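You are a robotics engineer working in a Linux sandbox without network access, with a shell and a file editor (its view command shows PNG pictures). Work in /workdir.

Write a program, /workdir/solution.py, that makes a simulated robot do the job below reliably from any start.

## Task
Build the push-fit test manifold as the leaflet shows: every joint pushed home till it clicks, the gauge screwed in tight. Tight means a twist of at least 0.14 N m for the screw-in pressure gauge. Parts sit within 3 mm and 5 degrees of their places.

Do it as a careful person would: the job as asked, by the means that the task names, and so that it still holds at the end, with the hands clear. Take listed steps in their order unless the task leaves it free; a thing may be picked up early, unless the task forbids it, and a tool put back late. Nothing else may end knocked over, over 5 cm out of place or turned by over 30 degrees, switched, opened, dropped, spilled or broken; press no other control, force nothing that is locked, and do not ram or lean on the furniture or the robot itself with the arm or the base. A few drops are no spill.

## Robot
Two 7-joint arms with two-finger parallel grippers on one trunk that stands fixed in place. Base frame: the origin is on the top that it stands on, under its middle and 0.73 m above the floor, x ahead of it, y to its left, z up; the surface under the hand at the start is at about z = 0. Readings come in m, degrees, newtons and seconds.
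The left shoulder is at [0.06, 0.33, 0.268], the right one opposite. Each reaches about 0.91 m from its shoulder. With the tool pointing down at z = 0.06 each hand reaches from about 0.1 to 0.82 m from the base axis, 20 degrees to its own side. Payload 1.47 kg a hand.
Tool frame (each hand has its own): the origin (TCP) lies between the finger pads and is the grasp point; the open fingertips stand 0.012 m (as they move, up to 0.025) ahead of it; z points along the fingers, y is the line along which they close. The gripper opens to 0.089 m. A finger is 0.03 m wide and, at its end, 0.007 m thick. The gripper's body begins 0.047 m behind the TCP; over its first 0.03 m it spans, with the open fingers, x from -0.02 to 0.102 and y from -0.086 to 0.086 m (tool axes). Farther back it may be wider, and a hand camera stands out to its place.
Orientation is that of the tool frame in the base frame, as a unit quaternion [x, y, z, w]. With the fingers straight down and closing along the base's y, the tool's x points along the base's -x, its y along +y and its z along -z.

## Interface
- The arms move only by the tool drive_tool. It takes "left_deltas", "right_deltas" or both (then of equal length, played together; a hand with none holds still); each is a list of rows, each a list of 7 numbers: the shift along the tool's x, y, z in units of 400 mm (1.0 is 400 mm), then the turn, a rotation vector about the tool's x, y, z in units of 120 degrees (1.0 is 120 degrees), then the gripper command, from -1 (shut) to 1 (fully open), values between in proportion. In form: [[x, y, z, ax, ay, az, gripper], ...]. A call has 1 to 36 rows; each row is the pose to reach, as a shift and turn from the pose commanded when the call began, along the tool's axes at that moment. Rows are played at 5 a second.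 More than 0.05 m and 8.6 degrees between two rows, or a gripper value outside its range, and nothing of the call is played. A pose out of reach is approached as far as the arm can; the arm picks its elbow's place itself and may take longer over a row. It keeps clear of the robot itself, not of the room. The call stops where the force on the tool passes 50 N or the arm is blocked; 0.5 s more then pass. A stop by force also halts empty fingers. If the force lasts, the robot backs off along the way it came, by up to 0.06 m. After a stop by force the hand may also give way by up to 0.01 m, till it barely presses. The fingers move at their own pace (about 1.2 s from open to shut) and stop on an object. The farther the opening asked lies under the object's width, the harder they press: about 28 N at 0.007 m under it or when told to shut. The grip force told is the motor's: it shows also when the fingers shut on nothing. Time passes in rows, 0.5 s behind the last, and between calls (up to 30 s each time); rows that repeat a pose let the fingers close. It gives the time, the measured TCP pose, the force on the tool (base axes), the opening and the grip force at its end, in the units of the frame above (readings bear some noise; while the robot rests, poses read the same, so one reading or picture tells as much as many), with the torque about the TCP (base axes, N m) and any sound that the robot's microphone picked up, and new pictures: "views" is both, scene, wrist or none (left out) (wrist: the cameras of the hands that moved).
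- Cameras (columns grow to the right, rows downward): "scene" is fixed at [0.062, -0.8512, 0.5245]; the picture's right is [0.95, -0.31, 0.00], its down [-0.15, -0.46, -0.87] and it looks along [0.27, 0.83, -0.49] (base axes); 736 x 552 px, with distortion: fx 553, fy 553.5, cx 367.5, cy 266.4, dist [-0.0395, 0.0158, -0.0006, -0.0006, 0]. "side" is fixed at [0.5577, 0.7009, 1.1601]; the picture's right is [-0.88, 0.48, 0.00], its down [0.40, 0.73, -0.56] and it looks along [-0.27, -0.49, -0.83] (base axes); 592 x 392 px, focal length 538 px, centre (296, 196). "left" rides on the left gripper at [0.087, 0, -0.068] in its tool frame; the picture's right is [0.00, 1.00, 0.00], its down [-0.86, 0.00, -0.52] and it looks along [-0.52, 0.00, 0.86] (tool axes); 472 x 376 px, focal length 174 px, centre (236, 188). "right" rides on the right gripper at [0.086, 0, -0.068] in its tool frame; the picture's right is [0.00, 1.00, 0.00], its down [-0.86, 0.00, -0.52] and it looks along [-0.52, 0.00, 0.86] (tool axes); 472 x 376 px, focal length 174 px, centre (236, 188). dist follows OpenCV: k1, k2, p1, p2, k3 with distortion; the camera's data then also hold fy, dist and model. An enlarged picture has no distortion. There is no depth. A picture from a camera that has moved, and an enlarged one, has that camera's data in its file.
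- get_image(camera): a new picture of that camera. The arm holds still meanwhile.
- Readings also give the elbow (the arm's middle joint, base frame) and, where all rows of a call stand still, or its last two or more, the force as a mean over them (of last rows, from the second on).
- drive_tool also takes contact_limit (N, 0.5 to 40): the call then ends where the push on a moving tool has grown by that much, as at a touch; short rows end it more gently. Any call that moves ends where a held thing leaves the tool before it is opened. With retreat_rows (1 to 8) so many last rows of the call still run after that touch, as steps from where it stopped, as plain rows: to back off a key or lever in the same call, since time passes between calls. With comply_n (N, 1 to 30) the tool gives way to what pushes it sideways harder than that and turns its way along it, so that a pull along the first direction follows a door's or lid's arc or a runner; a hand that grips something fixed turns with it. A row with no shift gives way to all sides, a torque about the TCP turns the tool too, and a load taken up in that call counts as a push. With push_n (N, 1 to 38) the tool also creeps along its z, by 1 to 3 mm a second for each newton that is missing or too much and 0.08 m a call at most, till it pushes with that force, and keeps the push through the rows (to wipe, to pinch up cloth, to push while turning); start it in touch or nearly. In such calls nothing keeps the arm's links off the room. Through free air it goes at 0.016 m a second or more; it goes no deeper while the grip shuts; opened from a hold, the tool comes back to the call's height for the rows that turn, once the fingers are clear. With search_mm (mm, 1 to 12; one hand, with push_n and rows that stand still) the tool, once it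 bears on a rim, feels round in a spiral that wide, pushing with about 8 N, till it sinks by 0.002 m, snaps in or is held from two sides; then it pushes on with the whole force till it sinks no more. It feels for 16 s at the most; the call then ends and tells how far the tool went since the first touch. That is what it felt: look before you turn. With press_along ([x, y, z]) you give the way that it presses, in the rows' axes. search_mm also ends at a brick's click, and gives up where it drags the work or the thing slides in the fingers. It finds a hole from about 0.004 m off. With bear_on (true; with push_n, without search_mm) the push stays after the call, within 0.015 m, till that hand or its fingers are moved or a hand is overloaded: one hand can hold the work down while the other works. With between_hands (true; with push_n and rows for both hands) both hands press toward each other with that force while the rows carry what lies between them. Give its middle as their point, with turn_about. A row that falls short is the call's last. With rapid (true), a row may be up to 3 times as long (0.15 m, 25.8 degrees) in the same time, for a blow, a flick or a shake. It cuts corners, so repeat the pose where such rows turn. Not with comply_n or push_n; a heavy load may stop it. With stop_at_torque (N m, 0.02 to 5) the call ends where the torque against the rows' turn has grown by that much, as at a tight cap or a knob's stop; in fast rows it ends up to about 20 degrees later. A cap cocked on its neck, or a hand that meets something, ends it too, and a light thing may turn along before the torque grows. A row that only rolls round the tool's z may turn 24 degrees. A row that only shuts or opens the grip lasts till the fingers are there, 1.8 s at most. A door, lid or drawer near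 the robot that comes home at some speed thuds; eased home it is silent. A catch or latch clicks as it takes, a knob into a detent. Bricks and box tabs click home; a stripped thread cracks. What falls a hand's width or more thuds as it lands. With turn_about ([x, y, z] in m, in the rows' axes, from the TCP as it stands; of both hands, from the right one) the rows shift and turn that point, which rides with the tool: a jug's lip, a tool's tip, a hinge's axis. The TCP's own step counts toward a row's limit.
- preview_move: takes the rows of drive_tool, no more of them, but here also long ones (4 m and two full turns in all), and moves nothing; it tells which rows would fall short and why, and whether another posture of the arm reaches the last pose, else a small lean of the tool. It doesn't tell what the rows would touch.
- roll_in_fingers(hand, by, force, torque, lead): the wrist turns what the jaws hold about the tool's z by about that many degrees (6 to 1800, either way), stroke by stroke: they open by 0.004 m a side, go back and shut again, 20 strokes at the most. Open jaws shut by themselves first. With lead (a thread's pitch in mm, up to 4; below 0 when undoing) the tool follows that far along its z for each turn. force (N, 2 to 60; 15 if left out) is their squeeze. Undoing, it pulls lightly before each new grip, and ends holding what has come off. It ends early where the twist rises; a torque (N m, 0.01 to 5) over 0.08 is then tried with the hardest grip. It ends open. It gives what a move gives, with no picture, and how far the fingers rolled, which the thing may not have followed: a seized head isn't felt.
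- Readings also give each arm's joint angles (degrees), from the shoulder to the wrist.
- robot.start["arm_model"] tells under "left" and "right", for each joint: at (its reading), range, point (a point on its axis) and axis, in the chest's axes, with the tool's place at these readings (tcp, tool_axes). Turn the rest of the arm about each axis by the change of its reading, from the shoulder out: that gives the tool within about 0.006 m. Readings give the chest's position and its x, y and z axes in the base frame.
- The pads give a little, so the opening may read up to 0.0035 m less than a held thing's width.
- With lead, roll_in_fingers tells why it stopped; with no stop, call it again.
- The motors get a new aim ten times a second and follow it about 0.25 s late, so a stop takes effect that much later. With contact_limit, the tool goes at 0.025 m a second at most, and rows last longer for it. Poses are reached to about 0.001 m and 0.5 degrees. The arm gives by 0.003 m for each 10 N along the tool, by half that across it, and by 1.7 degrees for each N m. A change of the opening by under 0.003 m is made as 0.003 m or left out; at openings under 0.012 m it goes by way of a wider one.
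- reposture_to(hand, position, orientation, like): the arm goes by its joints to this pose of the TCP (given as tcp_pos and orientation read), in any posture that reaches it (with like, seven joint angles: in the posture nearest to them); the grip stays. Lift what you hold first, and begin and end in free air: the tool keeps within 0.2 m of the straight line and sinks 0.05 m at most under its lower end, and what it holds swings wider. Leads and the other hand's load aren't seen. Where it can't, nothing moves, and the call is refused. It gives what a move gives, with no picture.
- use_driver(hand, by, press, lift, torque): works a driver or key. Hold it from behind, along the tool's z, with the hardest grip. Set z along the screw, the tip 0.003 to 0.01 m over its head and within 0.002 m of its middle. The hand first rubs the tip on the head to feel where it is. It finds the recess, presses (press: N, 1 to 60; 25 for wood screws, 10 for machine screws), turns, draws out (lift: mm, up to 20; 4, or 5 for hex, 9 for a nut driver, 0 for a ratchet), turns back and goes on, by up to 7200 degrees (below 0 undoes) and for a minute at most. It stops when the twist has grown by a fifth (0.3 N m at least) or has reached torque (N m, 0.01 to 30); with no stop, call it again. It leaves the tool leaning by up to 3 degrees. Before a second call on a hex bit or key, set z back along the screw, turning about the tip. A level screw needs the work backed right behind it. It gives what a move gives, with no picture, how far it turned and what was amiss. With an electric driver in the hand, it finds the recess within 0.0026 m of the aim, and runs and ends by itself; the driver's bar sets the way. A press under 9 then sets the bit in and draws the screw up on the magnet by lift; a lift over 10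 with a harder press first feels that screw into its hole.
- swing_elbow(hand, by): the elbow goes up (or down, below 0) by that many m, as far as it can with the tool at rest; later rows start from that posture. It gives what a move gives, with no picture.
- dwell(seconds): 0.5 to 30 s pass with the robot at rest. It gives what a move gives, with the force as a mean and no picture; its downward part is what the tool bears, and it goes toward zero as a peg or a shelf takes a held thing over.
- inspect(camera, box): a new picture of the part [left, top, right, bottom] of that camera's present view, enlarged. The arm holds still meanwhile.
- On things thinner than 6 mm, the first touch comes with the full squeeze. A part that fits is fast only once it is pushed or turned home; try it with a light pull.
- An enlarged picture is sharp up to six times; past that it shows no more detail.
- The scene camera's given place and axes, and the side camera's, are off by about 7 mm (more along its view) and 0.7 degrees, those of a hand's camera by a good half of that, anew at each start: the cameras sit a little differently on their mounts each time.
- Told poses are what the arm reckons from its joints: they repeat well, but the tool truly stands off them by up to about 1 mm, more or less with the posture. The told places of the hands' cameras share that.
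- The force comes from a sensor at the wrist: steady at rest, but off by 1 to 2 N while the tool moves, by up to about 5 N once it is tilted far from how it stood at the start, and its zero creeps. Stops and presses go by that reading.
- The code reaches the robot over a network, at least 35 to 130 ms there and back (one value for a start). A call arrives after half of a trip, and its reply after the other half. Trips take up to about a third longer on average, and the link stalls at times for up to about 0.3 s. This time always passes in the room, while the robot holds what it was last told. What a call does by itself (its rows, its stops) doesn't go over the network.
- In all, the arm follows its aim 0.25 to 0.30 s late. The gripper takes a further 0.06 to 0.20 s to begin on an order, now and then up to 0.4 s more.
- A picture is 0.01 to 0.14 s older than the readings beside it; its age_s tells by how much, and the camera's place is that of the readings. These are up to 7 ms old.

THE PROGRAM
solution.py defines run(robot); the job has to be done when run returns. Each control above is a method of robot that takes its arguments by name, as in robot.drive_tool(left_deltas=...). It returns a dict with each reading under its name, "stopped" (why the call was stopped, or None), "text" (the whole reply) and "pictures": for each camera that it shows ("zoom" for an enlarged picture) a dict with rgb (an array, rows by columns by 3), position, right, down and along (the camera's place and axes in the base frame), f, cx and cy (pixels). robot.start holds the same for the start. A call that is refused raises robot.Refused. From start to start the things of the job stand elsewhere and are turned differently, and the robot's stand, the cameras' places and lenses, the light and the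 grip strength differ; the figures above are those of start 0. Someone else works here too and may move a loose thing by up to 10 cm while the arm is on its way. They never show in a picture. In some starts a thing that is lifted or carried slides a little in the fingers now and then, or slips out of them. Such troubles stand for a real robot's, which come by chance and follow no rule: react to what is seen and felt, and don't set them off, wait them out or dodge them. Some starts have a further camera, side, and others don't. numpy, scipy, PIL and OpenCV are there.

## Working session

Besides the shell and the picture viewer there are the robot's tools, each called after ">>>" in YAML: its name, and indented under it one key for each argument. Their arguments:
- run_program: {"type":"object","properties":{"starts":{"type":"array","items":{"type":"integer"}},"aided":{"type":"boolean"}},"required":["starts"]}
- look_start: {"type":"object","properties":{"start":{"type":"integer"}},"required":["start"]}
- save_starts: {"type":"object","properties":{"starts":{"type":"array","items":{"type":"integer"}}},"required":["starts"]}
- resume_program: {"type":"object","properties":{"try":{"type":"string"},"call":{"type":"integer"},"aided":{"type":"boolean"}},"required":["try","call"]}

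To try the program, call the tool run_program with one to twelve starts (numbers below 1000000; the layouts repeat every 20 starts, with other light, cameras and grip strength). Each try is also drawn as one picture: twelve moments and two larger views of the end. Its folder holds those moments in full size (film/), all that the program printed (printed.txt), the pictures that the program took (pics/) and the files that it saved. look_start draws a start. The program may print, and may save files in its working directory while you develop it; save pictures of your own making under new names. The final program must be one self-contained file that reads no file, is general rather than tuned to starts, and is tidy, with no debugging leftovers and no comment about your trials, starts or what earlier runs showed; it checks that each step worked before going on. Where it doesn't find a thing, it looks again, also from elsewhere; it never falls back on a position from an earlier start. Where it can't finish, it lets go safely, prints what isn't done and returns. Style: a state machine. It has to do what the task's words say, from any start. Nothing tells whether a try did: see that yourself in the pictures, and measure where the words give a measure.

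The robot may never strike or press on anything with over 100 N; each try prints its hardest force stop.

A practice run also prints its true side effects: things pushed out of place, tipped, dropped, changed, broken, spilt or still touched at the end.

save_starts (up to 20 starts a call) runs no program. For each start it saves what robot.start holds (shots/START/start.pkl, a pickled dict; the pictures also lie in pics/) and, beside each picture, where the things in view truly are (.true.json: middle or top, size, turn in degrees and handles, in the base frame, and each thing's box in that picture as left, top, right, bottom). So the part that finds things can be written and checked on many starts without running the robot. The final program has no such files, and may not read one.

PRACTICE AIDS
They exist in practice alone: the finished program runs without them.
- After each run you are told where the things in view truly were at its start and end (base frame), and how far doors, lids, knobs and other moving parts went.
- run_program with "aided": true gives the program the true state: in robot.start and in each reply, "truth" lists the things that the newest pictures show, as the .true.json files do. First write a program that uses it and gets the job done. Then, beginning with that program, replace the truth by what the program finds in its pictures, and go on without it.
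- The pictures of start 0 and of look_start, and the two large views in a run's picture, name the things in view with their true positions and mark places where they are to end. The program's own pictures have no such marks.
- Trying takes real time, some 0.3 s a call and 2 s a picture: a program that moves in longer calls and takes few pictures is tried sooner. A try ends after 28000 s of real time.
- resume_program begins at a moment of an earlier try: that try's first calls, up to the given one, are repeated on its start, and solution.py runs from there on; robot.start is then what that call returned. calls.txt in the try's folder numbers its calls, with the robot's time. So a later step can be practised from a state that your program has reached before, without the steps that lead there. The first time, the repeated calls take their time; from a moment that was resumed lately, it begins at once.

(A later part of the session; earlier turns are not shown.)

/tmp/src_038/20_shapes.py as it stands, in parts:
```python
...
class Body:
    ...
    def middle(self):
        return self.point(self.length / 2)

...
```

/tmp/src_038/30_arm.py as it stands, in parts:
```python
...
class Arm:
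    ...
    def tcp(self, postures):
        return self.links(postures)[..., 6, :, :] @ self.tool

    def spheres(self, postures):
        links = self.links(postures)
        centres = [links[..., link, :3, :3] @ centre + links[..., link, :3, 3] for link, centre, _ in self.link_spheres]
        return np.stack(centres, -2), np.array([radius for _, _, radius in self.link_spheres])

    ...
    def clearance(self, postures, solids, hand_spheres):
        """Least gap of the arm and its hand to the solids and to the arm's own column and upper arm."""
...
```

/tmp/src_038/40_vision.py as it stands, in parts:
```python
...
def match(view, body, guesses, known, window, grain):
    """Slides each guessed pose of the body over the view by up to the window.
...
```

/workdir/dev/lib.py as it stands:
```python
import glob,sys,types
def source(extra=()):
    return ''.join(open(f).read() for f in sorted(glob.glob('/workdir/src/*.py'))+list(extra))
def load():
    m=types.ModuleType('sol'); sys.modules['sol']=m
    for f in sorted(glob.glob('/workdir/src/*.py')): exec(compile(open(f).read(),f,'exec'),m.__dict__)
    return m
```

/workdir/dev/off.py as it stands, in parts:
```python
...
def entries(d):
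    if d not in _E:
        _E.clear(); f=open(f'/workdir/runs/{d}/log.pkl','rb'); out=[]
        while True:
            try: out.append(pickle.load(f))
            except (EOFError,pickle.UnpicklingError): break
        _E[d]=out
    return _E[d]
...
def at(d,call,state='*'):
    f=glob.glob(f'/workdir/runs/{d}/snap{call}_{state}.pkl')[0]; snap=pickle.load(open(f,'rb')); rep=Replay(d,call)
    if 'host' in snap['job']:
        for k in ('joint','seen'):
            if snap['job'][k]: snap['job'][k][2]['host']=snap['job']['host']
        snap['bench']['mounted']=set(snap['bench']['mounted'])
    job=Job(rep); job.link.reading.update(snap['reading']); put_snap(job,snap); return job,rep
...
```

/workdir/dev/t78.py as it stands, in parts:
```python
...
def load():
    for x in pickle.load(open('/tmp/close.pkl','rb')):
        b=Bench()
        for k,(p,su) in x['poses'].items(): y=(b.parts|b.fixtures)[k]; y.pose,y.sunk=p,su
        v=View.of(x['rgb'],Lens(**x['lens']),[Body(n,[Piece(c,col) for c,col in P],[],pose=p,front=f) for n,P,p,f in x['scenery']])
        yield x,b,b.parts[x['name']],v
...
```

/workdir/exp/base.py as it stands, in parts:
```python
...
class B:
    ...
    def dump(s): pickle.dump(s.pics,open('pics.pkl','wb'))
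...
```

```bash
cd /workdir; cat src/30_arm.py; cat src/60_hand.py
```

```text
# ---------------------------------------------------------------------------
# The arms: kinematics (batched over postures, in radians) and keeping clear
# ---------------------------------------------------------------------------

FULL_OPENING = 0.0888
SELF_GAP = 0.018    # the robot will not come nearer to itself than this
CAMERA_IN_TOOL = frame((0.0865, 0, -0.067), np.transpose([(0, 1, 0), (-0.856, 0, -0.517), (-0.517, 0, 0.856)]))
WRIST_IN_TOOL = np.array([0, 0, -0.25, 1])
# Postures to start a search from. The elbow goes out to the side only for places close to the arm's own column.
ELBOW_UP = np.radians([(-swivel, -10, swivel, 120, roll, 70, 0) for swivel in (0, -50, 50) for roll in (0, 110, -110)])
ELBOW_OUT = np.radians([(-side * (88 + 14 * sense), sense * raised, side * 88, 155, -side * sense * 60, 90, 0)
                        for side in (-1, 1) for sense in (-1, 1) for raised in (50, 78)])
MAST = [cylinder(52, 0, 70), box((-125, 72), (-35, 35), (0, 110)), box((-250, 20), (-25, 25), (0, 1200))]


def fingertip(opening):
    """How far the fingertips stand ahead of the TCP: the fingers swing on 55 mm links."""
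    return np.sqrt(0.055 ** 2 - (opening / 2 - 0.0089) ** 2) - 0.030


def gripper_spheres(opening):
    """Rows of (x, y, z, radius) in the tool frame; all but the pads bear a safety margin."""
    half, tip = opening / 2 / MM, fingertip(opening) / MM
    joint = np.array([half + 11, tip - 43])
    knuckle = np.array([60 + 0.45 * half, -42 - 0.5 * half])
    finger = [(x, half + 3.5, tip - back, 3.5) for x in (-11.5, -4, 4, 11.5) for back in (3.5, 11, 22, 33)]
    finger += [(x, half + 7.5, tip - back, 6.5) for x in (-3, 3) for back in (16.5, 27, 38)]
    finger += [(x, half + 12.5, tip - back, 2) for x in (-7.5, 0, 7.5) for back in (10.5, 18)]
    finger += [(0, *(joint + share * (knuckle - joint)), 11) for share in (0, 0.33, 0.66, 0.9)]
    finger += [(0, 30, -65, 26), (0, 26, -100, 33), (0, 15, -140, 44)]
    rest = [(0, 0, -65, 26), (0, 0, -180, 52), (-43, 0, -103, 29), (93.5, 0, -82, 27), (70, 0, -103, 13),
            (52, 0, -117, 13)]
    return np.vstack([finger, np.multiply(finger, (1, -1, 1, 1)), rest]) * MM


def load_spheres(part, in_tool):
    """Spheres that cover a held part."""
    spheres = []
    for solid in part.solids:
        radius = solid.half[0] * (1 if solid.round else 1.4)
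        span = max(solid.half[2] - 0.5 * radius, 0)
        heights = np.linspace(-span, span, 2 + int(2 * span / radius))
        spheres.append(np.c_[carry(in_tool @ solid.pose, np.outer(heights, UP)), np.full(len(heights), radius)])
    return np.vstack(spheres)


def place_spheres(poses, spheres):
    return spheres[:, :3] @ np.swapaxes(poses[..., :3, :3], -1, -2) + poses[..., None, :3, 3]


def gap(solids, centres, radii, reach=0.05):
    """Least distance from each set of spheres (last axis) to the solids, up to reach."""
    flat = np.ascontiguousarray(centres.reshape(-1, 3).T, np.float32)
    sizes = np.broadcast_to(np.float32(radii), centres.shape[:-1]).ravel()
    least, lowest = np.full(len(sizes), reach, np.float32), flat[2] - sizes
    for solid in solids:
        half = solid.half[[0, 0, 2]] if solid.round else solid.half
        top = solid.pose[2, 3] + np.abs(solid.pose[2, :3]) @ half + solid.bulge
        near = np.flatnonzero(lowest < np.float32(top + reach))
        back = np.float32(inverse(solid.pose))
        local = np.abs(back[:3, :3] @ flat.take(near, 1) + back[:3, 3:])
        if solid.round:
            local[0] = np.sqrt(local[0] ** 2 + local[1] ** 2)
        beyond = local - np.float32(solid.half[:, None])
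        distance = np.sqrt((np.maximum(beyond, 0) ** 2).sum(0)) + np.minimum(beyond.max(0), 0)
        least[near] = np.minimum(least[near], distance - sizes[near] - np.float32(solid.bulge))
    return least.reshape(centres.shape[:-1]).min(-1).astype(float)


class Arm:
    def __init__(self, start, side):
        model = start['arm_model'][side]
        chest = frame(start['chest position'], np.transpose(start['chest axes']))
        self.model_posture = np.radians(model['at'])
        self.low, self.high = np.radians(model['range']).T
        self.points = carry(chest, model['point'])
        self.axes = unit(np.array(model['axis']) @ chest[:3, :3].T)
        self.cross = np.cross(np.eye(3), self.axes[:, None])
        self.tool = chest @ frame(model['tcp'], Rotation.from_matrix(np.transpose(model['tool_axes'])).as_matrix())
        self.shoulder, upper, elbow, wrist = self.points[[1, 2, 3, 5]]
        along, forearm = unit(upper - self.shoulder), self.axes[4] * np.sign((wrist - elbow) @ self.axes[4])
        offset = elbow - wrist - forearm * ((elbow - wrist) @ forearm)
        outward = np.sign(self.shoulder[1]) * self.axes     # the links swing out to one side to meet their joints
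        self.link_spheres = (       # (link, centre, radius)
            [(1, self.shoulder + up * along - out * outward[1], 0.057)
             for out, up in ((0.068, 0), (0.066, 0.06), (0.04, 0.12))]
            + [(2, self.shoulder + share * (upper - self.shoulder), 0.066) for share in (0.55, 0.75)]
            + [(2, elbow, 0.095)]
            + [(3, wrist - back * forearm + share * offset + out * outward[3], 0.072)
               for back, share, out in ((0.315, 0.8, 0.06), (0.245, 0.4, 0.04), (0.18, 0.1, 0.012))]
            + [(4, wrist - back * forearm + out * outward[5], 0.062)
               for back, out in ((0.115, 0.022), (0.06, 0.046), (0, 0.056), (0, -0.012))]
            + [(6, carry(self.tool, [0, 0, -back]), 0.056) for back in (0.22, 0.265)])
        foot = shift(*self.shoulder[:2])
        self.column = [cylinder(64, 0, 12, foot), cylinder(52, 0, 200, foot), cylinder(58, 200, 320, foot),
                       box((-100, 0), (-35, 35), (0, 70), foot)]
        self.berth = [replace(solid, bulge=SELF_GAP) for solid in self.column[1:]] + self.column[:1]

    def links(self, postures):
        """How each link stands displaced from the model's posture: (..., 7, 4, 4)."""
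        angles = (postures - self.model_posture)[..., None, None]
        rotations = np.eye(3) + np.sin(angles) * self.cross + (1 - np.cos(angles)) * (self.cross @ self.cross)
        links = np.zeros(postures.shape + (4, 4))
        links[..., :3, :3] = rotations
        links[..., :3, 3] = self.points - (rotations @ self.points[..., None])[..., 0]
        links[..., 3, 3] = 1
        for joint in range(1, 7):
            links[..., joint, :, :] = links[..., joint - 1, :, :] @ links[..., joint, :, :]
        return links

    def tcp(self, postures):
        return self.links(postures)[..., 6, :, :] @ self.tool

    def spheres(self, postures):
        links = self.links(postures)
        centres = [links[..., link, :3, :3] @ centre + links[..., link, :3, 3] for link, centre, _ in self.link_spheres]
        return np.stack(centres, -2), np.array([radius for _, _, radius in self.link_spheres])

    def solve(self, goals, postures, rounds=8, free=np.ones(7)):
        """Least joint motion toward the goals, as the robot itself follows rows. Also: which arrived."""
        for _ in range(rounds):
            links = self.links(postures)
            tcp = links[:, 6] @ self.tool
            axes = (links[..., :3, :3] @ self.axes[..., None])[..., 0]
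            points = (links[..., :3, :3] @ self.points[..., None])[..., 0] + links[..., :3, 3]
            jacobian = np.concatenate([np.cross(axes, tcp[:, None, :3, 3] - points), 0.3 * axes], -1) * free[:, None]
            twist = Rotation.from_matrix(goals[..., :3, :3] @ np.swapaxes(tcp[:, :3, :3], 1, 2)).as_rotvec()
            error = np.c_[goals[..., :3, 3] - tcp[:, :3, 3], 0.3 * twist]
            normal = np.swapaxes(jacobian, 1, 2) @ jacobian + 1e-4 * np.eye(6)
            step = (jacobian @ np.linalg.solve(normal, error[..., None]))[..., 0]
            postures = postures + step / np.maximum(1, np.abs(step).max(1, keepdims=True) / 0.6)
        return postures, np.linalg.norm(error, axis=1) < 0.001

    def postures_for(self, goals):
        """Different postures that reach each goal, with the goal's index for each."""
        postures, index = self.solve_from(ELBOW_UP, 2, goals, np.arange(len(goals)))
        close = np.linalg.norm((goals @ WRIST_IN_TOOL)[:, :3] - self.shoulder, axis=1) < 0.36
        close[index] = False
        if close.any():
            more = self.solve_from(ELBOW_OUT, 1, goals, np.flatnonzero(close))
            postures, index = np.vstack([postures, more[0]]), np.r_[index, more[1]]
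        return postures, index

    def solve_from(self, variants, kept_joint, goals, chosen):
        """Solves for the chosen goals from each of the variants, keeping one of its joints as it is."""
        index, seeds = np.repeat(chosen, len(variants)), np.tile(variants, (len(chosen), 1))
        wrists = (goals @ WRIST_IN_TOOL)[index, :3] - self.shoulder
        seeds[:, 0] += np.arctan2(wrists[:, 1], wrists[:, 0]) * np.sign(self.axes[0, 2])
        apart = np.swapaxes(self.tcp(seeds), 1, 2)[:, :3, :3] @ goals[index, :3, :3]
        handedness = np.sign(self.axes[6] @ self.tool[:3, 2])
        seeds[:, 6] = handedness * np.arctan2(apart[:, 1, 0] - apart[:, 0, 1], apart[:, 0, 0] + apart[:, 1, 1])
        postures, arrived = self.solve(goals[index], seeds, 18, np.arange(7) != kept_joint)
        postures = np.radians(wrapped(np.degrees(postures)))
        keep = np.flatnonzero(arrived & self.comfortable(postures))
        _, first = np.unique(np.c_[index[keep], np.round(postures[keep] / 0.1)], axis=0, return_index=True)
        return postures[keep[first]], index[keep[first]]

    def comfortable(self, postures):
        """Away from the joints' stops, and neither elbow nor wrist stretched or folded."""
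        degrees = np.degrees(postures)
        inside = ((postures > self.low + 0.12) & (postures < self.high - 0.12)).all(-1)
        return (inside & (np.abs(degrees[..., 0]) < 140) & (degrees[..., 3] > 25) & (degrees[..., 3] < 165)
                & (degrees[..., 5] > 12) & (degrees[..., 5] < 145))

    def strain(self, postures):
        """How awkward a posture is: 0 for an easy one, about 1 for a poor one."""
        degrees = np.degrees(postures)
        to_stop = np.degrees(np.minimum(postures - self.low, self.high - postures)).min(-1)
        return (np.abs(degrees[..., 2]) / 300 + np.maximum(0, 25 - to_stop) / 40
                + np.maximum(0, 40 - degrees[..., 5]) / 60 + np.maximum(0, degrees[..., 5] - 115) / 50
                + np.maximum(0, degrees[..., 3] - 145) / 40 + np.maximum(0, 50 - degrees[..., 3]) / 40)

    def clearance(self, postures, solids, hand_spheres):
        """Least gap of the arm and its hand to the solids and to the arm's own column and upper arm."""
        centres, radii = self.spheres(postures)
        hand, sizes = place_spheres(self.tcp(postures), hand_spheres), hand_spheres[:, 3]
        bulky = sizes > 0.02
        own = np.linalg.norm(hand[..., bulky, None, :] - centres[..., None, :9, :], axis=-1)
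        own += np.where(np.arange(9) < 3, -SELF_GAP, 0.02)
        return np.minimum.reduce([gap(solids, centres, radii), gap(solids + self.berth, hand, sizes),
                                  gap(self.berth, centres[..., 8:, :], radii[8:]),
                                  (own - sizes[bulky, None] - radii[:9]).min((-1, -2))])

    def route(self, start, end, solids, hand_spheres, random, direct=True):
        """Postures to pass on a clear way from start to end (the last is end), or None."""
        for margin, rounds in ((0.025, 150), (0.012, 500)):
            way = Wayfinder(self, np.array([start, end]), solids, hand_spheres, margin).find(random, rounds, direct)
            if way is not None:
                return way
        return None


class Wayfinder:
    """Joins two postures by legs that are straight in the joints, growing a tree of them from either end.
    The legs keep the margin; near an end they keep what room there is at that end."""

    def __init__(self, arm, ends, solids, hand_spheres, margin):
        self.arm, self.ends, self.solids, self.hand_spheres, self.margin = arm, ends, solids, hand_spheres, margin
        self.places, self.room = arm.tcp(ends)[:, :3, 3], arm.clearance(ends, solids, hand_spheres)

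    def is_clear(self, postures):
        away = np.linalg.norm(self.arm.tcp(postures)[:, None, :3, 3] - self.places, axis=-1)
        needed = np.minimum(self.margin, (self.room + 0.12 * away).min(1)) - 0.001
        return self.arm.clearance(postures, self.solids, self.hand_spheres) >= needed

    def glides(self, start, end):
        """Whether the leg is clear, and tame enough for reposture_to."""
        way = np.linspace(start, end, 3 + int(np.abs(end - start).max() / 0.04))
        places = self.arm.tcp(way)[:, :3, 3]
        chord = places[-1] - places[0]
        share = np.clip((places - places[0]) @ chord / max(chord @ chord, 1e-9), 0, 1)
        return bool(np.linalg.norm(places - places[0] - np.outer(share, chord), axis=1).max() < 0.17
                    and places[:, 2].min() > places[[0, -1], 2].min() - 0.04 and self.is_clear(way).all())

    def sprouts(self, root, aim, random):
        """Clear postures near the root, those with room and on the way to the aim first."""
        pose = self.arm.tcp(root)
        drawn = [shift(z=up) @ pose @ shift(z=-back) for up, back in random.random((3, 2)) ** 2 * 0.16]
        postures = np.vstack([self.arm.solve(np.array(drawn), np.tile(root, (3, 1)), 4)[0],
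                              root + random.random((16, 1)) ** 2 * (aim - root)
                              + random.normal(0, random.choice((0.08, 0.2, 0.45)), (16, 7))])
        postures = postures[self.arm.comfortable(postures)]
        room = self.arm.clearance(postures, self.solids, self.hand_spheres) if len(postures) else np.zeros(0)
        return postures[np.argsort(np.linalg.norm(postures - aim, axis=1) * random.random() - 40 * room)]

    def find(self, random, rounds, direct):
        if direct and self.glides(*self.ends):
            return [self.ends[1]]
        trees = [[[end]] for end in self.ends]      # each entry is a way from the tree's end
        for count in range(rounds):
            tree, other = trees[count % 2], trees[1 - count % 2]
            branch = tree[int(len(tree) * random.random() ** 0.6)]
            for posture in self.sprouts(branch[-1], other[random.integers(len(other))][-1], random)[:3]:
                if self.glides(branch[-1], posture):
                    tree.append(branch + [posture])
                    nearest = min(other, key=lambda way: np.linalg.norm(way[-1] - posture))
                    if self.glides(posture, nearest[-1]):
                        way = tree[-1] + nearest[::-1]
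                        return self.shortened(way[::-1] if count % 2 else way, direct)
                    break
        return None

    def shortened(self, way, direct):
        legs, here = [], 0
        while here < len(way) - 1:
            last = len(way) - 1 - (here == 0 and not direct)
< truncated lines 249-262 >
...in(distance, RISE)) @ shift(z=-max(distance - RISE, 0))


class Link:
    """Passes calls to the robot and keeps the newest readings."""

    def __init__(self, robot):
        self.robot, self.reading, self.clicks = robot, dict(robot.start), 0

    def call(self, control, **arguments):
        try:
            reply = getattr(self.robot, control)(**arguments)
        except self.robot.Refused as refusal:
            raise NoWay(f'{control} was refused: {refusal}') from refusal
        self.reading.update(reply)
        heard = [line for line in reply['text'].splitlines() if line.startswith('heard')]
        self.clicks += any('snap' in line or 'click' in line for line in heard)
        return reply


def as_piece(solid, colour, spare=0):
    x, y, z = (solid.half + solid.bulge) / MM + spare
    if solid.bulge:
        return lathe(colour, (-z, 0.5 * x), (-0.5 * z, x), (0.5 * z, x), (z, 0.5 * x), sides=10, at=solid.pose)
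    if solid.round:
        return lathe(colour, (-z, x), (z, x), sides=14, at=solid.pose)
    return block(colour, (-x, x), (-y, y), (-z, z), at=solid.pose)


def finger_solids(side, opening):
    """A finger's pad, the block behind it and the room that its links take, in the tool frame."""
    half, tip = opening / 2 / MM, fingertip(opening) / MM
    return [box((-15, 15), side * np.array([half, half + 7]), (tip - 39, tip)),
            box((-9, 9), side * np.array([half + 1, half + 14]), (tip - 50, tip - 9)),
            box((-16, 16), side * np.array([half + 2, 90]), (-70, tip - 35))]


class GripUnknown(Unknown):
    def __init__(self, hand, shifts, turns, anchor):
        super().__init__(hand, 'in_tool', shifts, turns, anchor)
        self.tool = hand.pose

    def put(self, amounts):
        super().put(amounts)
        self.owner.load.pose = self.tool @ self.owner.in_tool


class Hand:
    def __init__(self, link, side):
        self.link, self.side, self.other = link, side, None
        self.arm, self.lens = Arm(link.reading, side), Lens()
        picture = link.reading['pictures'][side]
        self.focal, self.centre = picture['f'], np.array([picture['cx'], picture['cy']])
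        self.picture_size = np.array(picture['rgb'].shape[1::-1])
        self.aim = self.pose                # the pose last commanded
        self.opening = FULL_OPENING         # the opening last commanded
        self.rest = None                    # the posture in which it waits, out of the other's way
        self.load = self.in_tool = None     # the held part and its pose in the tool frame
        self.span = 0.0                     # the held part's width between the pads
        self.entered = None                 # the move that it is in the middle of
        self.idle_force = np.zeros(3)       # what the force sensor reads in free air

    def read(self, name):
        return np.array(self.link.reading[f'{self.side}_{name}'])

    @property
    def pose(self):
        return frame(self.read('tcp_pos'), Rotation.from_quat(self.read('orientation')).as_matrix())

    @property
    def posture(self):
        return np.radians(self.read('joint angles'))

    @property
    def width(self):
        return float(self.read('width'))

    @property
    def force(self):
        return self.read('contact_force') - self.idle_force

    def tare(self):
        self.idle_force = self.read('contact_force')

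    def is_near(self, move):
        return (np.linalg.norm((self.pose - move.above)[:3, 3]) < 0.03
                and np.abs(self.posture - move.posture).max() < 0.6
                and np.linalg.norm(rotation_vector(inverse(self.pose) @ move.above)) < 22)

    def holds(self):
        return self.load is not None and self.width > self.span - 0.007

    def confirm_hold(self):
        if not self.holds():
            raise Setback(f'the {self.load.name} slipped out')

    def spheres(self):
        gripper = gripper_spheres(self.width)
        return gripper if self.load is None else np.vstack([gripper, load_spheres(self.load, self.in_tool)])

    def solids(self, posture=None, spare=SELF_GAP):
        """This arm as an obstacle for the other: its column and links, and as the last three its fingers."""
        posture = self.posture if posture is None else posture
        centres, radii = self.arm.spheres(posture)
        bulky = gripper_spheres(self.width)
        bulky = np.vstack([bulky[bulky[:, 3] > 0.02], [(0, y, -0.015 - 0.4 * abs(y), 0.043) for y in (-0.05, 0, 0.05)]])
        centres, radii = np.vstack([centres, place_spheres(self.arm.tcp(posture), bulky)]), np.r_[radii, bulky[:, 3]]
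        radii[:5] += spare      # the others are generous as they are
        return ((self.arm.berth if spare else self.arm.column)
                + [Solid(shift(*centre), np.zeros(3), False, radius) for centre, radius in zip(centres, radii)])

    def update(self):
        if self.load is not None:
            self.load.pose = self.pose @ self.in_tool

    def play(self, poses, **options):
        """Plays the poses as rows. Says whether they were played to the end."""
        back, grip = inverse(self.aim), float(np.clip(2 * self.opening / FULL_OPENING - 1, -1, 1))
        rows = [[*((back @ pose)[:3, 3] / 0.4).tolist(), *(rotation_vector(back @ pose) / 120).tolist(), grip]
                for pose in poses]
        reply = self.link.call('drive_tool', **{f'{self.side}_deltas': rows}, **options)
        whole = not reply['stopped'] and 'out of reach' not in reply['text']
        self.aim = poses[-1] if whole and 'push_n' not in options else self.pose
        self.update()
        return whole

    def move(self, goal, stride=0.04, rest=0, **options):
        """Goes straight to the goal, by the stride each row, and rests there for so many rows."""
        start = self.aim
        way, twist = goal[:3, 3] - start[:3, 3], np.radians(rotation_vector(inverse(start) @ goal))
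        count = max(1, int(np.ceil(max(np.linalg.norm(way) / stride, np.degrees(np.linalg.norm(twist)) / 8))))
        poses = [shift(*way * share) @ start @ nudge(np.r_[0, 0, 0, twist * share])
                 for share in np.r_[np.arange(1, count + 1) / count, np.ones(rest)]]
        batch = max(1, min(36, int(170 / max(np.degrees(np.linalg.norm(twist)) / count, 1))))
        return all(self.play(poses[first:first + batch], **options) for first in range(0, len(poses), batch))

    def go(self, goal, **options):
        """A move that has to arrive."""
        if not self.move(goal, **options):
            raise Setback(f'the {self.side} hand was stopped short: {self.link.reading["stopped"] or "out of reach"}')

    def roll(self, **options):
        """Rolls what is between the fingers. Gives the reason why that stopped, or None."""
        reply = self.link.call('roll_in_fingers', hand=self.side, **options)
        self.aim, self.opening = self.pose, self.width
        return reply['stopped']

    def reposture(self, posture, pose):
        reply = self.link.call('reposture_to', hand=self.side, position=pose[:3, 3].tolist(),
                               orientation=Rotation.from_matrix(pose[:3, :3]).as_quat().tolist(),
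                               like=np.degrees(posture).tolist())
        self.aim = self.pose if reply['stopped'] else pose
        self.update()
        if reply['stopped']:
            raise Setback(f'the {self.side} arm was stopped on its way: {reply["stopped"]}')

    def back_out(self):
        """Leaves the move that it is in: straight up, then back along the fingers."""
        move, self.entered = self.entered, None
        rise = min(move.above[2, 3], move.goal[2, 3] + RISE) - self.pose[2, 3]
        return (rise < 0.002 or self.move(lifted(self.aim, rise), stride=0.007)) and self.move(move.above, stride=0.02)

    def set_opening(self, opening):
        if abs(opening - self.opening) > 0.001:
            self.opening = opening
            self.play([self.aim])

    def take(self, part, grasp):
        """Shuts the fingers. The pads lay the part's axis along them and centre it, or lie flat on its lever."""
        self.set_opening(0)
        if abs(self.width + 0.001 - grasp.width) > 0.0045:
            raise Setback(f'the fingers closed to {self.width / MM:.0f} mm on the {part.name}')
        in_tool, aside, self.span = inverse(self.pose) @ part.pose, grasp.aside, grasp.width
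        axis = in_tool[:3, 2]
        if abs(axis[1]) < 0.7:
            held = carry(in_tool, UP * (-in_tool[:3, 3] @ axis))
            swing = nudge(np.r_[0, 0, 0, np.cross(axis, unit(axis * (1, 0, 1)))])
            in_tool = shift(*held * (1, 0, 1)) @ swing @ shift(*-held) @ in_tool
            if aside:
                in_tool = in_tool @ turn('z', bearing(in_tool[1, :2] * np.sign(in_tool[1, 0]))) @ shift(x=-aside)
        self.load, self.in_tool, part.front, part.sunk = part, in_tool, 2, 0
        self.update()

    def grip_unknown(self, shifts, turns):
        """How the load sits in the fingers: it can slide and turn between the pads, but hardly across them."""
        axis = self.in_tool[:3, 2]
        if abs(axis[1]) > 0.7:
            return GripUnknown(self, (shifts, 0.5, shifts), (0.25, turns, 0.25), np.eye(4))
        anchor = turn('y', np.degrees(np.arctan2(axis[0], axis[2])))
        anchor[:3, 3] = carry(self.in_tool, UP * (-self.in_tool[:3, 3] @ axis))
        return GripUnknown(self, (shifts, 0.5, shifts), (0, turns, 10), anchor)

    def find_load(self, views, others):
        """Fits the held part to the views. Gives how far it has slid, which is only as far as they bear out."""
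        part, before, ends = self.load, self.in_tool, np.outer((0, self.load.length), UP)

        def slide():
            return np.linalg.norm(carry(self.in_tool, ends) - carry(before, ends), axis=1)

        def attempt(start, shifts, turns, widths):
            self.in_tool = start
            self.update()
            support = np.mean(fit([(view, part) for view in views], [self.grip_unknown(shifts, turns)], others, widths))
            return support - min(12 * slide().mean(), 0.12), support, self.in_tool

        middle = carry(before, ends.mean(0))
        sight = unit((middle - CAMERA_IN_TOOL[:3, 3]) * (1, 0, 1))
        fits = [attempt(before, 3, 4, (2.5, 1.2, 0.6, 0.3)), attempt(before, 5, 10, (5, 2.5, 1.2, 0.6, 0.3))]
        fits += [attempt(shift(*depth * MM * sight) @ before, 1.5, 1.5, (1.2, 0.6, 0.3))
                 for depth in ((0, -3, 3, -6, 6) if len(views) > 1 else (0,))]
        if best(fits)[1] < 0.5:
            fits += [attempt(before @ shift(z=along), 4, 8, (3, 1.2, 0.6, 0.3)) for along in (-0.02, -0.01, 0.01, 0.02)]
        self.in_tool = best(fits)[2]
        depth = (carry(self.in_tool, ends.mean(0)) - middle) @ sight
        if len(views) == 1 and abs(depth) < 0.004:      # one picture tells depth no better than that
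            self.in_tool = shift(*-depth * sight) @ self.in_tool
        self.update()
        return slide().max()

    def let_go(self, opening=None):
        """Counts the load as gone, and opens the fingers if an opening is given."""
        if self.load is not None:
            self.load.front = 0
        self.load = self.in_tool = None
        self.set_opening(opening or self.opening)

    def gripper_seen_from(self, eye):
        """The fingers, before or behind what they hold, and the housing."""
        pose, bodies = self.pose, []
        for side in (-1, 1):
            *pad, links = map(as_piece, finger_solids(side, self.width), ('black', 'black', 'hidden'))
            beside = side * carry(inverse(pose), eye)[1] / (self.width / 2 + 0.001)
            bodies += [Body('finger', pad, [], pose=pose, front=3 if beside > 1 else 1),
                       Body('links', [links], [], pose=pose, front=3 if beside > -1 else 1)]
        return bodies + [Body('housing', [block('hidden', (-25, 25), (-54, 54), (-64, -42))], [], pose=pose, front=3)]

    def scenery(self):
        """What this hand's camera sees of the robot."""
        solids = MAST + self.solids(spare=0)[:len(self.arm.column) + 6] + self.other.solids(spare=0)[:-3]
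        robot = Body('robot', [as_piece(solid, 'hidden', 8) for solid in solids], [], pose=np.eye(4))
        eye = (self.pose @ CAMERA_IN_TOOL)[:3, 3]
        own = [replace(body, front=4) if self.load is None else body for body in self.gripper_seen_from(eye)]
        return [robot] + self.other.gripper_seen_from(eye) + own

    def zoom(self, box):
        return self.link.call('inspect', camera=self.side, box=[int(edge) for edge in box])['pictures']['zoom']

    def look(self, points, border):
        """An enlarged picture that takes in the points and a border (m) round them."""
        local = carry(inverse(self.pose @ CAMERA_IN_TOOL @ self.lens.correction), np.atleast_2d(points))
        depths = np.maximum(local[:, 2:], 0.02)
        pixels, spare = self.centre + self.focal * local[:, :2] / depths, self.focal * border / depths
        low, high = (pixels - spare).min(0), (pixels + spare).max(0)
        size = self.picture_size * np.clip(((high - low) / self.picture_size).max(), 1 / 6, 1)
        corner = np.clip((low + high - size) / 2, 0, self.picture_size - size)
        return View.of(self.zoom(np.r_[corner, corner + size]), self.lens, self.scenery())

    def overview(self, scale=3):
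        """The whole picture, with its upper middle pieced together from enlarged ones."""
        picture = self.link.call('get_image', camera=self.side)['pictures'][self.side]
        if not self.lens.white.any():
            ahead = np.array([(x, y, 0) for x in np.arange(0.12, 0.42, 0.004) for y in np.arange(-0.5, 0.5, 0.004)])
            pixels = View.of(picture, self.lens).project(ahead).astype(int)
            self.lens.balance(picture['rgb'], pixels[((pixels > 0) & (pixels < self.picture_size)).all(1)])
        whole = cv2.resize(picture['rgb'], None, fx=scale, fy=scale, interpolation=cv2.INTER_CUBIC).astype(np.float32)
        tile = self.picture_size // scale
        for column, row in itertools.product((-1, 0), (0, 1)):
            corner = np.array([self.picture_size[0] // 2 + column * tile[0], row * tile[1]])
            sharp = self.zoom(np.r_[corner, corner + tile])
            ratio = scale * picture['f'] / sharp['f']
            offset = (scale * np.array([picture['cx'], picture['cy']]) - 0.5
                      - ratio * (np.array([sharp['cx'], sharp['cy']]) - 0.5))
            patch = cv2.warpAffine(sharp['rgb'].astype(np.float32), np.c_[ratio * np.eye(2), offset],
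                                   whole.shape[1::-1], borderMode=cv2.BORDER_REPLICATE)
            left, top, right, bottom = scale * np.r_[corner, corner + tile]
            area = np.s_[top:bottom, left:right]
            whole[area] = patch[area] * np.median(whole[area] / np.maximum(patch[area], 1))
        enlarged = {key: scale * picture[key] for key in ('f', 'cx', 'cy')}
        return View.of({**picture, **enlarged, 'rgb': whole}, self.lens, self.scenery())
```

```bash
cd /workdir; sed -n 283,292p runs/040_start248/calls.txt | cut -c1-400; cat dev/off.py; ls runs/040_start248 | grep snap | tail -30; sed -n 245,262p src/30_arm.py
```

```text
283 517.8 s drive_tool
284 517.9 s inspect
285 519.8 s reposture_to
286 521.5 s reposture_to
287 522.3 s drive_tool
288 522.4 s inspect
289 524.4 s reposture_to
290 526.9 s reposture_to
291 528.0 s reposture_to
292 528.8 s drive_tool
import sys,pickle,glob,re,time; sys.path.insert(0,'/workdir/dev')
import lib,viz
S=lib.load(); S.pickle=pickle; S.SNAP=None; exec(compile(open('/workdir/dev/x_run.py').read(),'x_run','exec'),S.__dict__)
globals().update({k:v for k,v in S.__dict__.items() if k[:2]!='__'})
np.set_printoptions(precision=4,suppress=True,linewidth=200)
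_E={}
def entries(d):
    if d not in _E:
        _E.clear(); f=open(f'/workdir/runs/{d}/log.pkl','rb'); out=[]
        while True:
            try: out.append(pickle.load(f))
            except (EOFError,pickle.UnpicklingError): break
        _E[d]=out
    return _E[d]
class Done(BaseException): pass
def side_of(kw): return kw.get('hand') or kw.get('camera') or ('left' if 'left_deltas' in kw else 'right')
class Replay:
    class Refused(Exception): pass
    def __init__(s,d,k): s.E=entries(d); s.start=dict(s.E[0][2]); s.k=k
    def __getattr__(s,name):
        def call(**kw):
            for j in range(s.k+1,min(len(s.E),s.k+4)):
                n,k,r=s.E[j]
                if n==name and side_of(k)==side_of(kw):
                    s.k=j
                    if isinstance(r,str): raise s.Refused(r)
                    return r
            raise Done()
        return call
def snaps(d,state='*'):
    return sorted((int(re.search(r'snap(\d+)_',f)[1]),f) for f in glob.glob(f'/workdir/runs/{d}/snap*_{state}.pkl'))
_job={}
def at(d,call,state='*'):
    f=glob.glob(f'/workdir/runs/{d}/snap{call}_{state}.pkl')[0]; snap=pickle.load(open(f,'rb')); rep=Replay(d,call)
    if 'host' in snap['job']:
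        for k in ('joint','seen'):
            if snap['job'][k]: snap['job'][k][2]['host']=snap['job']['host']
        snap['bench']['mounted']=set(snap['bench']['mounted'])
    job=Job(rep); job.link.reading.update(snap['reading']); put_snap(job,snap); return job,rep
def goto(job,rep,k):
    """readings as after logged call k"""
    rep.k=k
    for j in range(k,0,-1):
        if not isinstance(rep.E[j][2],str) and 'left_tcp_pos' in rep.E[j][2]: job.link.reading.update(rep.E[j][2]); break
    for h in job.hands: h.aim=h.pose; h.update()
def show(ims,n=3): viz.save('/workdir/view/a.png',ims,n)
def ov(view,bodies,others=(),text=None,scale=1): return viz.overlay(S,view,bodies,others,scale,text)
snap376_release.pkl
snap378_approach.pkl
snap378_check.pkl
snap378_next_step.pkl
snap378_search.pkl
snap37_search.pkl
snap385_grip.pkl
snap393_carry.pkl
snap398_align.pkl
snap403_seat.pkl
snap405_push.pkl
snap414_release.pkl
snap416_check.pkl
snap416_next_step.pkl
snap421_finish.pkl
snap421_next_step.pkl
snap56_approach.pkl
snap56_next_step.pkl
snap56_search.pkl
snap60_grip.pkl
snap68_carry.pkl
snap74_align.pkl
snap79_seat.pkl
snap81_push.pkl
snap87_release.pkl
snap89_approach.pkl
snap89_check.pkl
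snap89_next_step.pkl
snap89_search.pkl
snap95_grip.pkl
    def shortened(self, way, direct):
        legs, here = [], 0
        while here < len(way) - 1:
            last = len(way) - 1 - (here == 0 and not direct)
            here = next((there for there in range(last, here + 1, -1) if self.glides(way[here], way[there])), here + 1)
            legs.append(way[here])
        return legs
```

```bash
cd /workdir; cat dev/hooks.py 2>/dev/null | head -150; ls dev
```

```text
import pickle,time,traceback
np.set_printoptions(precision=4,suppress=True,linewidth=220)
class Recorder:
    def __init__(s,robot):
        s.robot=robot; s.Refused=robot.Refused; s.start=robot.start; s.f=open('log.pkl','wb'); pickle.dump(('start',{},dict(robot.start)),s.f); s.t=robot.start['clock']; s.n=0
        s.txt=open('log.txt','w')
    def note(s,*a): print(*a,file=s.txt); s.txt.flush()
    def __getattr__(s,name):
        def call(**kw):
            s.n+=1
            try: r=getattr(s.robot,name)(**kw)
            except s.Refused as e:
                pickle.dump((name,kw,str(e)),s.f); s.note(name,'REFUSED',e); raise
            pickle.dump((name,kw,dict(r)),s.f); s.f.flush()
            h=kw.get('hand') or kw.get('camera') or ('left' if 'left_deltas' in kw else 'right')
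            extra=[l[:260] for l in r['text'].split('\n') if not l.startswith(('left_','right_','left j','right j','chest','clock'))]
            opts={k:v for k,v in kw.items() if k not in('left_deltas','right_deltas','hand','camera','position','orientation','like')}
            if name in('inspect','get_image') : pass
            else: s.note(s.n,name[:5],h[0],len(kw.get(h+'_deltas',())),opts or '','t',r['clock'],np.round(np.array(r[h+'_tcp_pos'])*1000,1),'F',np.array(r[h+'_contact_force']),'T',np.array(r[h+'_wrist_torque']),'w',r[h+'_width'],r[h+'_finger_force'],np.round(r[h+'_joint angles']).astype(int) if name[:3]=='rep' else '',r['stopped'] or '',extra or '')
            return r
        return call
build.py
c2.py
ed.py
eps.pkl
fake.py
fm.py
hooks.py
layouts.pkl
lg.sh
lib.py
off.py
ov.py
poses.pkl
replay.py
samples.pkl
seatlog.py
t10.py
t11.py
t12.py
t13.py
t14.py
t15.py
t16.py
t17.py
t18.py
t19.py
t20.py
t21.py
t22.py
t23.py
t24.py
t25.py
t26.py
t27.py
t28.py
t29.py
t3.py
t30.py
t31.py
t32.py
t33.py
t34.py
t35.py
t36.py
t37.py
t38.py
t39.py
t4.py
t40.py
t41.py
t42.py
t43.py
t44.py
t45.py
t46.py
t47.py
t48.py
t49.py
t5.py
t50.py
t51.py
t52.py
t53.py
t54.py
t55.py
t56.py
t57.py
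t58.py
t59.py
t6.py
t60.py
t61.py
t62.py
t63.py
t64.py
t65.py
t66.py
t67.py
t68.py
t68s.py
t69.py
t7.py
t70.py
t71.py
t72.py
t73.py
t74.py
t75.py
t76.py
t77.py
t78.py
t79.py
t8.py
t80.py
t81.py
t9.py
t_arm.py
t_v1.py
t_v2.py
viz.py
x_data.py
x_drop.py
x_find.py
x_keep.py
x_leaf.py
x_ref.py
x_run.py
x_screw.py
x_self.py
x_survey.py
x_turn.py
x_wrong.py
```

```bash
cd /workdir; cat > dev/t82.py <<'E'
from off import *
d='040_start248'
job,rep=at(d,284,'carry')
E=entries(d)
h=job.hand
for k in (283,285,286,289,290,291):
    n,kw,r=E[k]
    print(k,n,{a:np.round(b,3) for a,b in kw.items() if a in('position','like')},np.array(r['left_joint angles']),r['left_tcp_pos'])
solids=job.bench.solids(h.load)+h.other.solids()
sp=h.spheres()
a=np.radians(E[285][2]['left_joint angles']); b=np.radians(E[286][1]['like'])
way=np.linspace(a,b,21)
for q,c,t in zip(way,h.arm.clearance(way,solids,sp),h.arm.tcp(way)):
    print(np.degrees(q).round(0),round(c*1000,1),(t[:3,3]*1000).round(0))
q=np.radians(E[286][2]['left_joint angles'])
print('stop',h.arm.clearance(q[None],solids,sp))
print(E[286][2]['text'])
print([ (p.name,None if p.pose is None else (p.middle()*1000).round(0)) for p in job.bench.parts.values()])
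E
cd dev; python t82.py
```

```text
283 drive_tool {} [ 67.2 -25.7   0.  159.3   1.6  46.  -64.1] [0.1728, 0.0527, 0.1281]
285 reposture_to {'position': array([ 0.147, -0.013,  0.163]), 'like': array([ 83.251, -25.323, -11.355, 155.801,   4.918,  38.581, -37.768])} [ 81.5 -25.1  -9.3 155.6   6.   38.9 -38.4] [0.1467, -0.0137, 0.163]
286 reposture_to {'position': array([0.194, 0.206, 0.632]), 'like': array([ 48.764, -66.645,  -8.158, 112.58 ,   9.421,  83.402,  16.342])} [ 63.  -31.   -3.6 154.1  10.9  46.6 -37.9] [0.2092, 0.0197, 0.1973]
289 reposture_to {'position': array([0.214, 0.04 , 0.358]), 'like': array([ 61.309, -38.277,  -4.623, 132.218,   7.691,  75.534, -34.923])} [ 60.6 -37.9  -4.2 131.8   8.2  76.  -35.4] [0.2138, 0.0403, 0.3588]
290 reposture_to {'position': array([0.284, 0.153, 0.31 ]), 'like': array([  0.773,   8.183,  -1.107, 124.415,  46.739, 126.297,  32.298])} [  2.2   8.4  -2.5 124.3  46.9 126.5  32.2] [0.284, 0.1533, 0.3095]
291 reposture_to {'position': array([0.279, 0.15 , 0.181]), 'like': array([  2.308,  23.814,  -0.292, 126.637,  42.109, 112.43 ,  19.223])} [  3.3  24.3  -1.2 126.2  42.2 112.9  18.9] [0.2794, 0.1496, 0.1806]
[ 82. -25.  -9. 156.   6.  39. -38.] 37.4 [147. -14. 163.]
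[ 80. -27.  -9. 153.   6.  41. -36.] 38.5 [158. -20. 188.]
[ 78. -29.  -9. 151.   6.  43. -33.] 45.3 [169. -24. 213.]
[ 77. -31.  -9. 149.   7.  46. -30.] 50.0 [180. -26. 239.]
[ 75. -33.  -9. 147.   7.  48. -27.] 50.0 [191. -25. 266.]
[ 73. -35.  -9. 145.   7.  50. -25.] 50.0 [201. -23. 293.]
[ 72. -38.  -9. 143.   7.  52. -22.] 50.0 [211. -18. 319.]
[ 70. -40.  -9. 141.   7.  54. -19.] 50.0 [219. -12. 346.]
[ 68. -42.  -9. 138.   7.  57. -17.] 50.0 [227.  -3. 373.]
[ 67. -44.  -9. 136.   8.  59. -14.] 50.0 [233.   7. 399.]
[ 65. -46.  -9. 134.   8.  61. -11.] 50.0 [238.  19. 425.]
[ 63. -48.  -9. 132.   8.  63.  -8.] 50.0 [242.  33. 451.]
[ 62. -50.  -9. 130.   8.  66.  -6.] 50.0 [244.  49. 476.]
[ 60. -52.  -9. 128.   8.  68.  -3.] 50.0 [244.  65. 499.]
[ 59. -54.  -9. 125.   8.  70.  -0.] 50.0 [242.  83. 522.]
[ 57. -56.  -8. 123.   9.  72.   3.] 50.0 [239. 102. 544.]
[ 55. -58.  -8. 121.   9.  75.   5.] 50.0 [234. 122. 564.]
[ 54. -60.  -8. 119.   9.  77.   8.] 50.0 [227. 143. 584.]
[ 52. -62.  -8. 117.   9.  79.  11.] 50.0 [218. 164. 601.]
[ 50. -65.  -8. 115.   9.  81.  14.] 50.0 [207. 185. 618.]
[ 49. -67.  -8. 113.   9.  83.  16.] 50.0 [194. 206. 632.]
stop [-0.0126]
clock: 521.5
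left_tcp_pos: [0.2092, 0.0197, 0.1973]
left_orientation: [-0.696, 0.707, -0.069, -0.106]
left_contact_force: [-9.8, -10.6, -2.5]
left_wrist_torque: [0.42, -0.22, -0.27]
left_width: 0.0367
left_finger_force: 28.3
left_joint angles: [63.0, -31.0, -3.6, 154.1, 10.9, 46.6, -37.9]
left_elbow: [0.015, 0.4262, 0.5459]
right_tcp_pos: [0.2198, -0.5202, 0.4303]
right_orientation: [0.128, 0.984, 0.016, -0.12]
right_contact_force: [-0.5, 0.3, -0.2]
right_wrist_torque: [-0.04, -0.04, 0.01]
right_width: 0.0389
right_finger_force: 0.2
right_joint angles: [-42.6, -29.5, -0.1, 109.3, -7.0, 112.4, 150.1]
right_elbow: [-0.013, -0.263, 0.5492]
chest position: [0.0, 0.0001, 0.2679]
chest axes: [[1.0, 0.0, 0.0], [0.0, 1.0, 0.0001], [0.0, -0.0001, 1.0]]
heard: pop, pop
stops so far: 1, the hardest at 50 N
stopped (left hand): the force on the tool passed its limit at 50 N (the readings are from after the stop); the commanded pose is now the measured one
[('red pipe', array([265.,  51., 117.])), ('blue pipe', array([265., 146.,  89.])), ('green pipe', array([265., -44., 102.])), ('yellow pipe', array([384., 150.,   8.])), ('gauge fitting', array([265.,  51., 182.])), ('gauge', array([265.,  51., 213.])), ('relief valve', array([265., -44., 166.])), ('shut-off valve', array([174.,  48., 114.])), ('stop end', array([ 439., -184.,   16.]))]
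```

```bash
cd /workdir; cat > dev/t83.py <<'E'
from off import *
import os
rows=[]
for d in sorted(os.listdir('/workdir/runs')):
    if not re.match(r'0(3[1-9]|40)_',d) or not os.path.exists(f'/workdir/runs/{d}/log.pkl'): continue
    E=entries(d); last=E[0][2]
    start={k:v for k,v in E[0][2].items() if k in('arm_model','chest position','chest axes')}
    for k,(n,kw,r) in enumerate(E):
        if isinstance(r,str): 
            if n=='reposture_to': print(d,k,'REF',r[:150])
            continue
        if n=='reposture_to':
            s=kw['hand']; o='left' if s=='right' else 'right'
            rows.append(dict(d=d,k=k,side=s,a=np.array(last[s+'_joint angles']),b=np.array(r[s+'_joint angles']),like=np.array(kw['like']),dt=r['clock']-last['clock'],w=r[s+'_width'],oq=np.array(r[o+'_joint angles']),stopped=r['stopped'],start=start,text=[l for l in r['text'].split('\n') if not l.startswith(('left_','right_','left j','right j','chest','clock','stops so'))],prev=E[k-1][0]))
        if 'left_tcp_pos' in r: last=r
        elif 'clock' in r: last={**last,'clock':r['clock']}
pickle.dump(rows,open('/tmp/repos.pkl','wb')); print(len(rows))
E
cd dev; time python t83.py
```

```text
031_start144 169 REF it found no way there; nothing moved
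032_start154 63 REF it found no way there; nothing moved
032_start164 173 REF it found no way there; nothing moved
032_start168 387 REF it found no way there; nothing moved
032_start170 59 REF it found no way there; nothing moved
034_start182 518 REF it found no way there; nothing moved
034_start182 519 REF it found no way there; nothing moved
034_start182 520 REF it found no way there; nothing moved
034_start182 521 REF it found no way there; nothing moved
034_start182 522 REF it found no way there; nothing moved
034_start182 523 REF it found no way there; nothing moved
034_start182 524 REF it found no way there; nothing moved
034_start182 525 REF it found no way there; nothing moved
034_start182 526 REF it found no way there; nothing moved
034_start186 412 REF it found no way there; nothing moved
034_start194 121 REF it found no way there; nothing moved
034_start194 122 REF it found no way there; nothing moved
034_start194 123 REF it found no way there; nothing moved
034_start196 622 REF it found no way there; nothing moved
034_start197 52 REF it found no way there; nothing moved
034_start197 53 REF it found no way there; nothing moved
034_start198 285 REF it found no way there; nothing moved
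034_start198 286 REF it found no way there; nothing moved
034_start198 287 REF it found no way there; nothing moved
034_start198 288 REF it found no way there; nothing moved
034_start198 289 REF it found no way there; nothing moved
034_start198 290 REF it found no way there; nothing moved
034_start198 292 REF it found no way there; nothing moved
034_start198 293 REF it found no way there; nothing moved
035_start203 422 REF it found no way there; nothing moved
035_start216 172 REF it found no way there; nothing moved
035_start219 299 REF it found no way there; nothing moved
036_start207 410 REF it found no way there; nothing moved
036_start216 171 REF it found no way there; nothing moved
036_start219 214 REF it found no way there; nothing moved
037_start224 154 REF it found no way there; nothing moved
038_start230 237 REF it found no way there; nothing moved
038_start231 206 REF it found no way there; nothing moved
038_start231 497 REF it found no way there; nothing moved
038_start234 199 REF it found no way there; nothing moved
038_start234 200 REF it found no way there; nothing moved
039_start243 397 REF it found no way there; nothing moved
039_start243 399 REF it found no way there; nothing moved
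039_start243 400 REF it found no way there; nothing moved
039_start243 401 REF it found no way there; nothing moved
039_start243 402 REF it found no way there; nothing moved
039_start243 403 REF it found no way there; nothing moved
039_start243 405 REF it found no way there; nothing moved
039_start250 54 REF it found no way there; nothing moved
039_start250 55 REF it found no way there; nothing moved
039_start250 56 REF it found no way there; nothing moved
040_start251 164 REF it found no way there; nothing moved
040_start251 412 REF it found no way there; nothing moved
040_start252 182 REF it found no way there; nothing moved
7753
real	0m7.012s
user	0m2.884s
sys	0m2.893s
```

```bash
cd /workdir; cat > dev/t84.py <<'E'
from off import *
R=pickle.load(open('/tmp/repos.pkl','rb'))
import collections
print(collections.Counter(tuple(r['text']) for r in R).most_common(12))
# only calls whose previous call was a reposture (little computing in between)
R2=[r for r in R if r['prev']=='reposture_to' and not r['stopped']]
x=np.array([np.abs(r['b']-r['a']).max() for r in R2]); y=np.array([r['dt'] for r in R2])
print(len(R2))
for lo in range(0,260,10):
    m=(x>=lo)&(x<lo+10)
    if m.any(): print(lo,m.sum(),np.percentile(y[m],[0,10,50,90,98,100]).round(1))
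E
cd dev; time python t84.py
```

```text
[((), 7587), (('head pan, tilt: [6.5, 69.5]',), 124), (('hardest press of base, trunk or arm so far: 57 N',), 28), (('heard: thud', 'stopped (left hand): the held thing left the tool; the commanded pose is now the measured one'), 4), (('hardest press of base, trunk or arm so far: 51 N',), 2), (('heard: thud', 'stopped (right hand): the held thing left the tool; the commanded pose is now the measured one'), 2), (('heard: thud, thud', 'stopped (left hand): the held thing left the tool; the commanded pose is now the measured one'), 1), (('stopped (right hand): the held thing left the tool; the commanded pose is now the measured one',), 1), (('heard: pop, pop', 'stopped (left hand): the force on the tool passed its limit at 50 N (the readings are from after the stop); the commanded pose is now the measured one'), 1), (('heard: snap',), 1), (('heard: thud',), 1), (('stopped (left hand): the held thing left the tool; the commanded pose is now the measured one',), 1)]
2602
0 88 [0.8 0.9 1.  1.7 1.8 1.9]
10 278 [0.9 1.1 1.2 2.  2.1 2.6]
20 376 [1.1 1.2 1.4 2.1 2.2 2.6]
30 423 [1.3 1.4 1.6 2.3 2.4 2.8]
40 383 [1.4 1.6 1.8 2.5 2.8 3.3]
50 260 [1.7 1.8 2.  2.6 2.8 3.1]
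60 218 [1.9 2.  2.1 2.9 3.  3.8]
70 120 [2.1 2.2 2.3 3.1 3.3 3.6]
80 111 [2.3 2.4 2.5 3.2 3.4 4.1]
90 74 [2.5 2.6 2.7 3.5 4.4 4.9]
100 56 [2.7 2.8 2.9 3.4 3.9 4.1]
110 41 [2.9 3.  3.1 3.8 3.8 3.9]
120 34 [3.1 3.1 3.3 4.  4.4 4.7]
130 26 [ 3.3  3.4  3.5  4.3 10.1 15.3]
140 22 [3.5 3.5 3.7 4.4 4.7 4.8]
150 24 [3.7 3.7 3.9 4.9 6.8 8.4]
160 8 [3.9 4.  4.2 5.6 6.6 6.8]
170 10 [4.1 4.1 4.8 5.6 6.  6.1]
180 9 [4.3 4.4 4.5 6.9 7.5 7.7]
190 10 [4.7 4.8 5.5 8.4 8.9 9. ]
200 4 [4.8 5.1 6.5 7.6 7.8 7.8]
210 6 [4.9 4.9 5.  5.4 5.7 5.8]
220 4 [5.1 5.1 5.2 5.3 5.3 5.3]
230 1 [5.4 5.4 5.4 5.4 5.4 5.4]
250 2 [5.9 6.  6.3 6.6 6.7 6.7]
real	0m0.816s
user	0m0.815s
sys	0m0.065s
```

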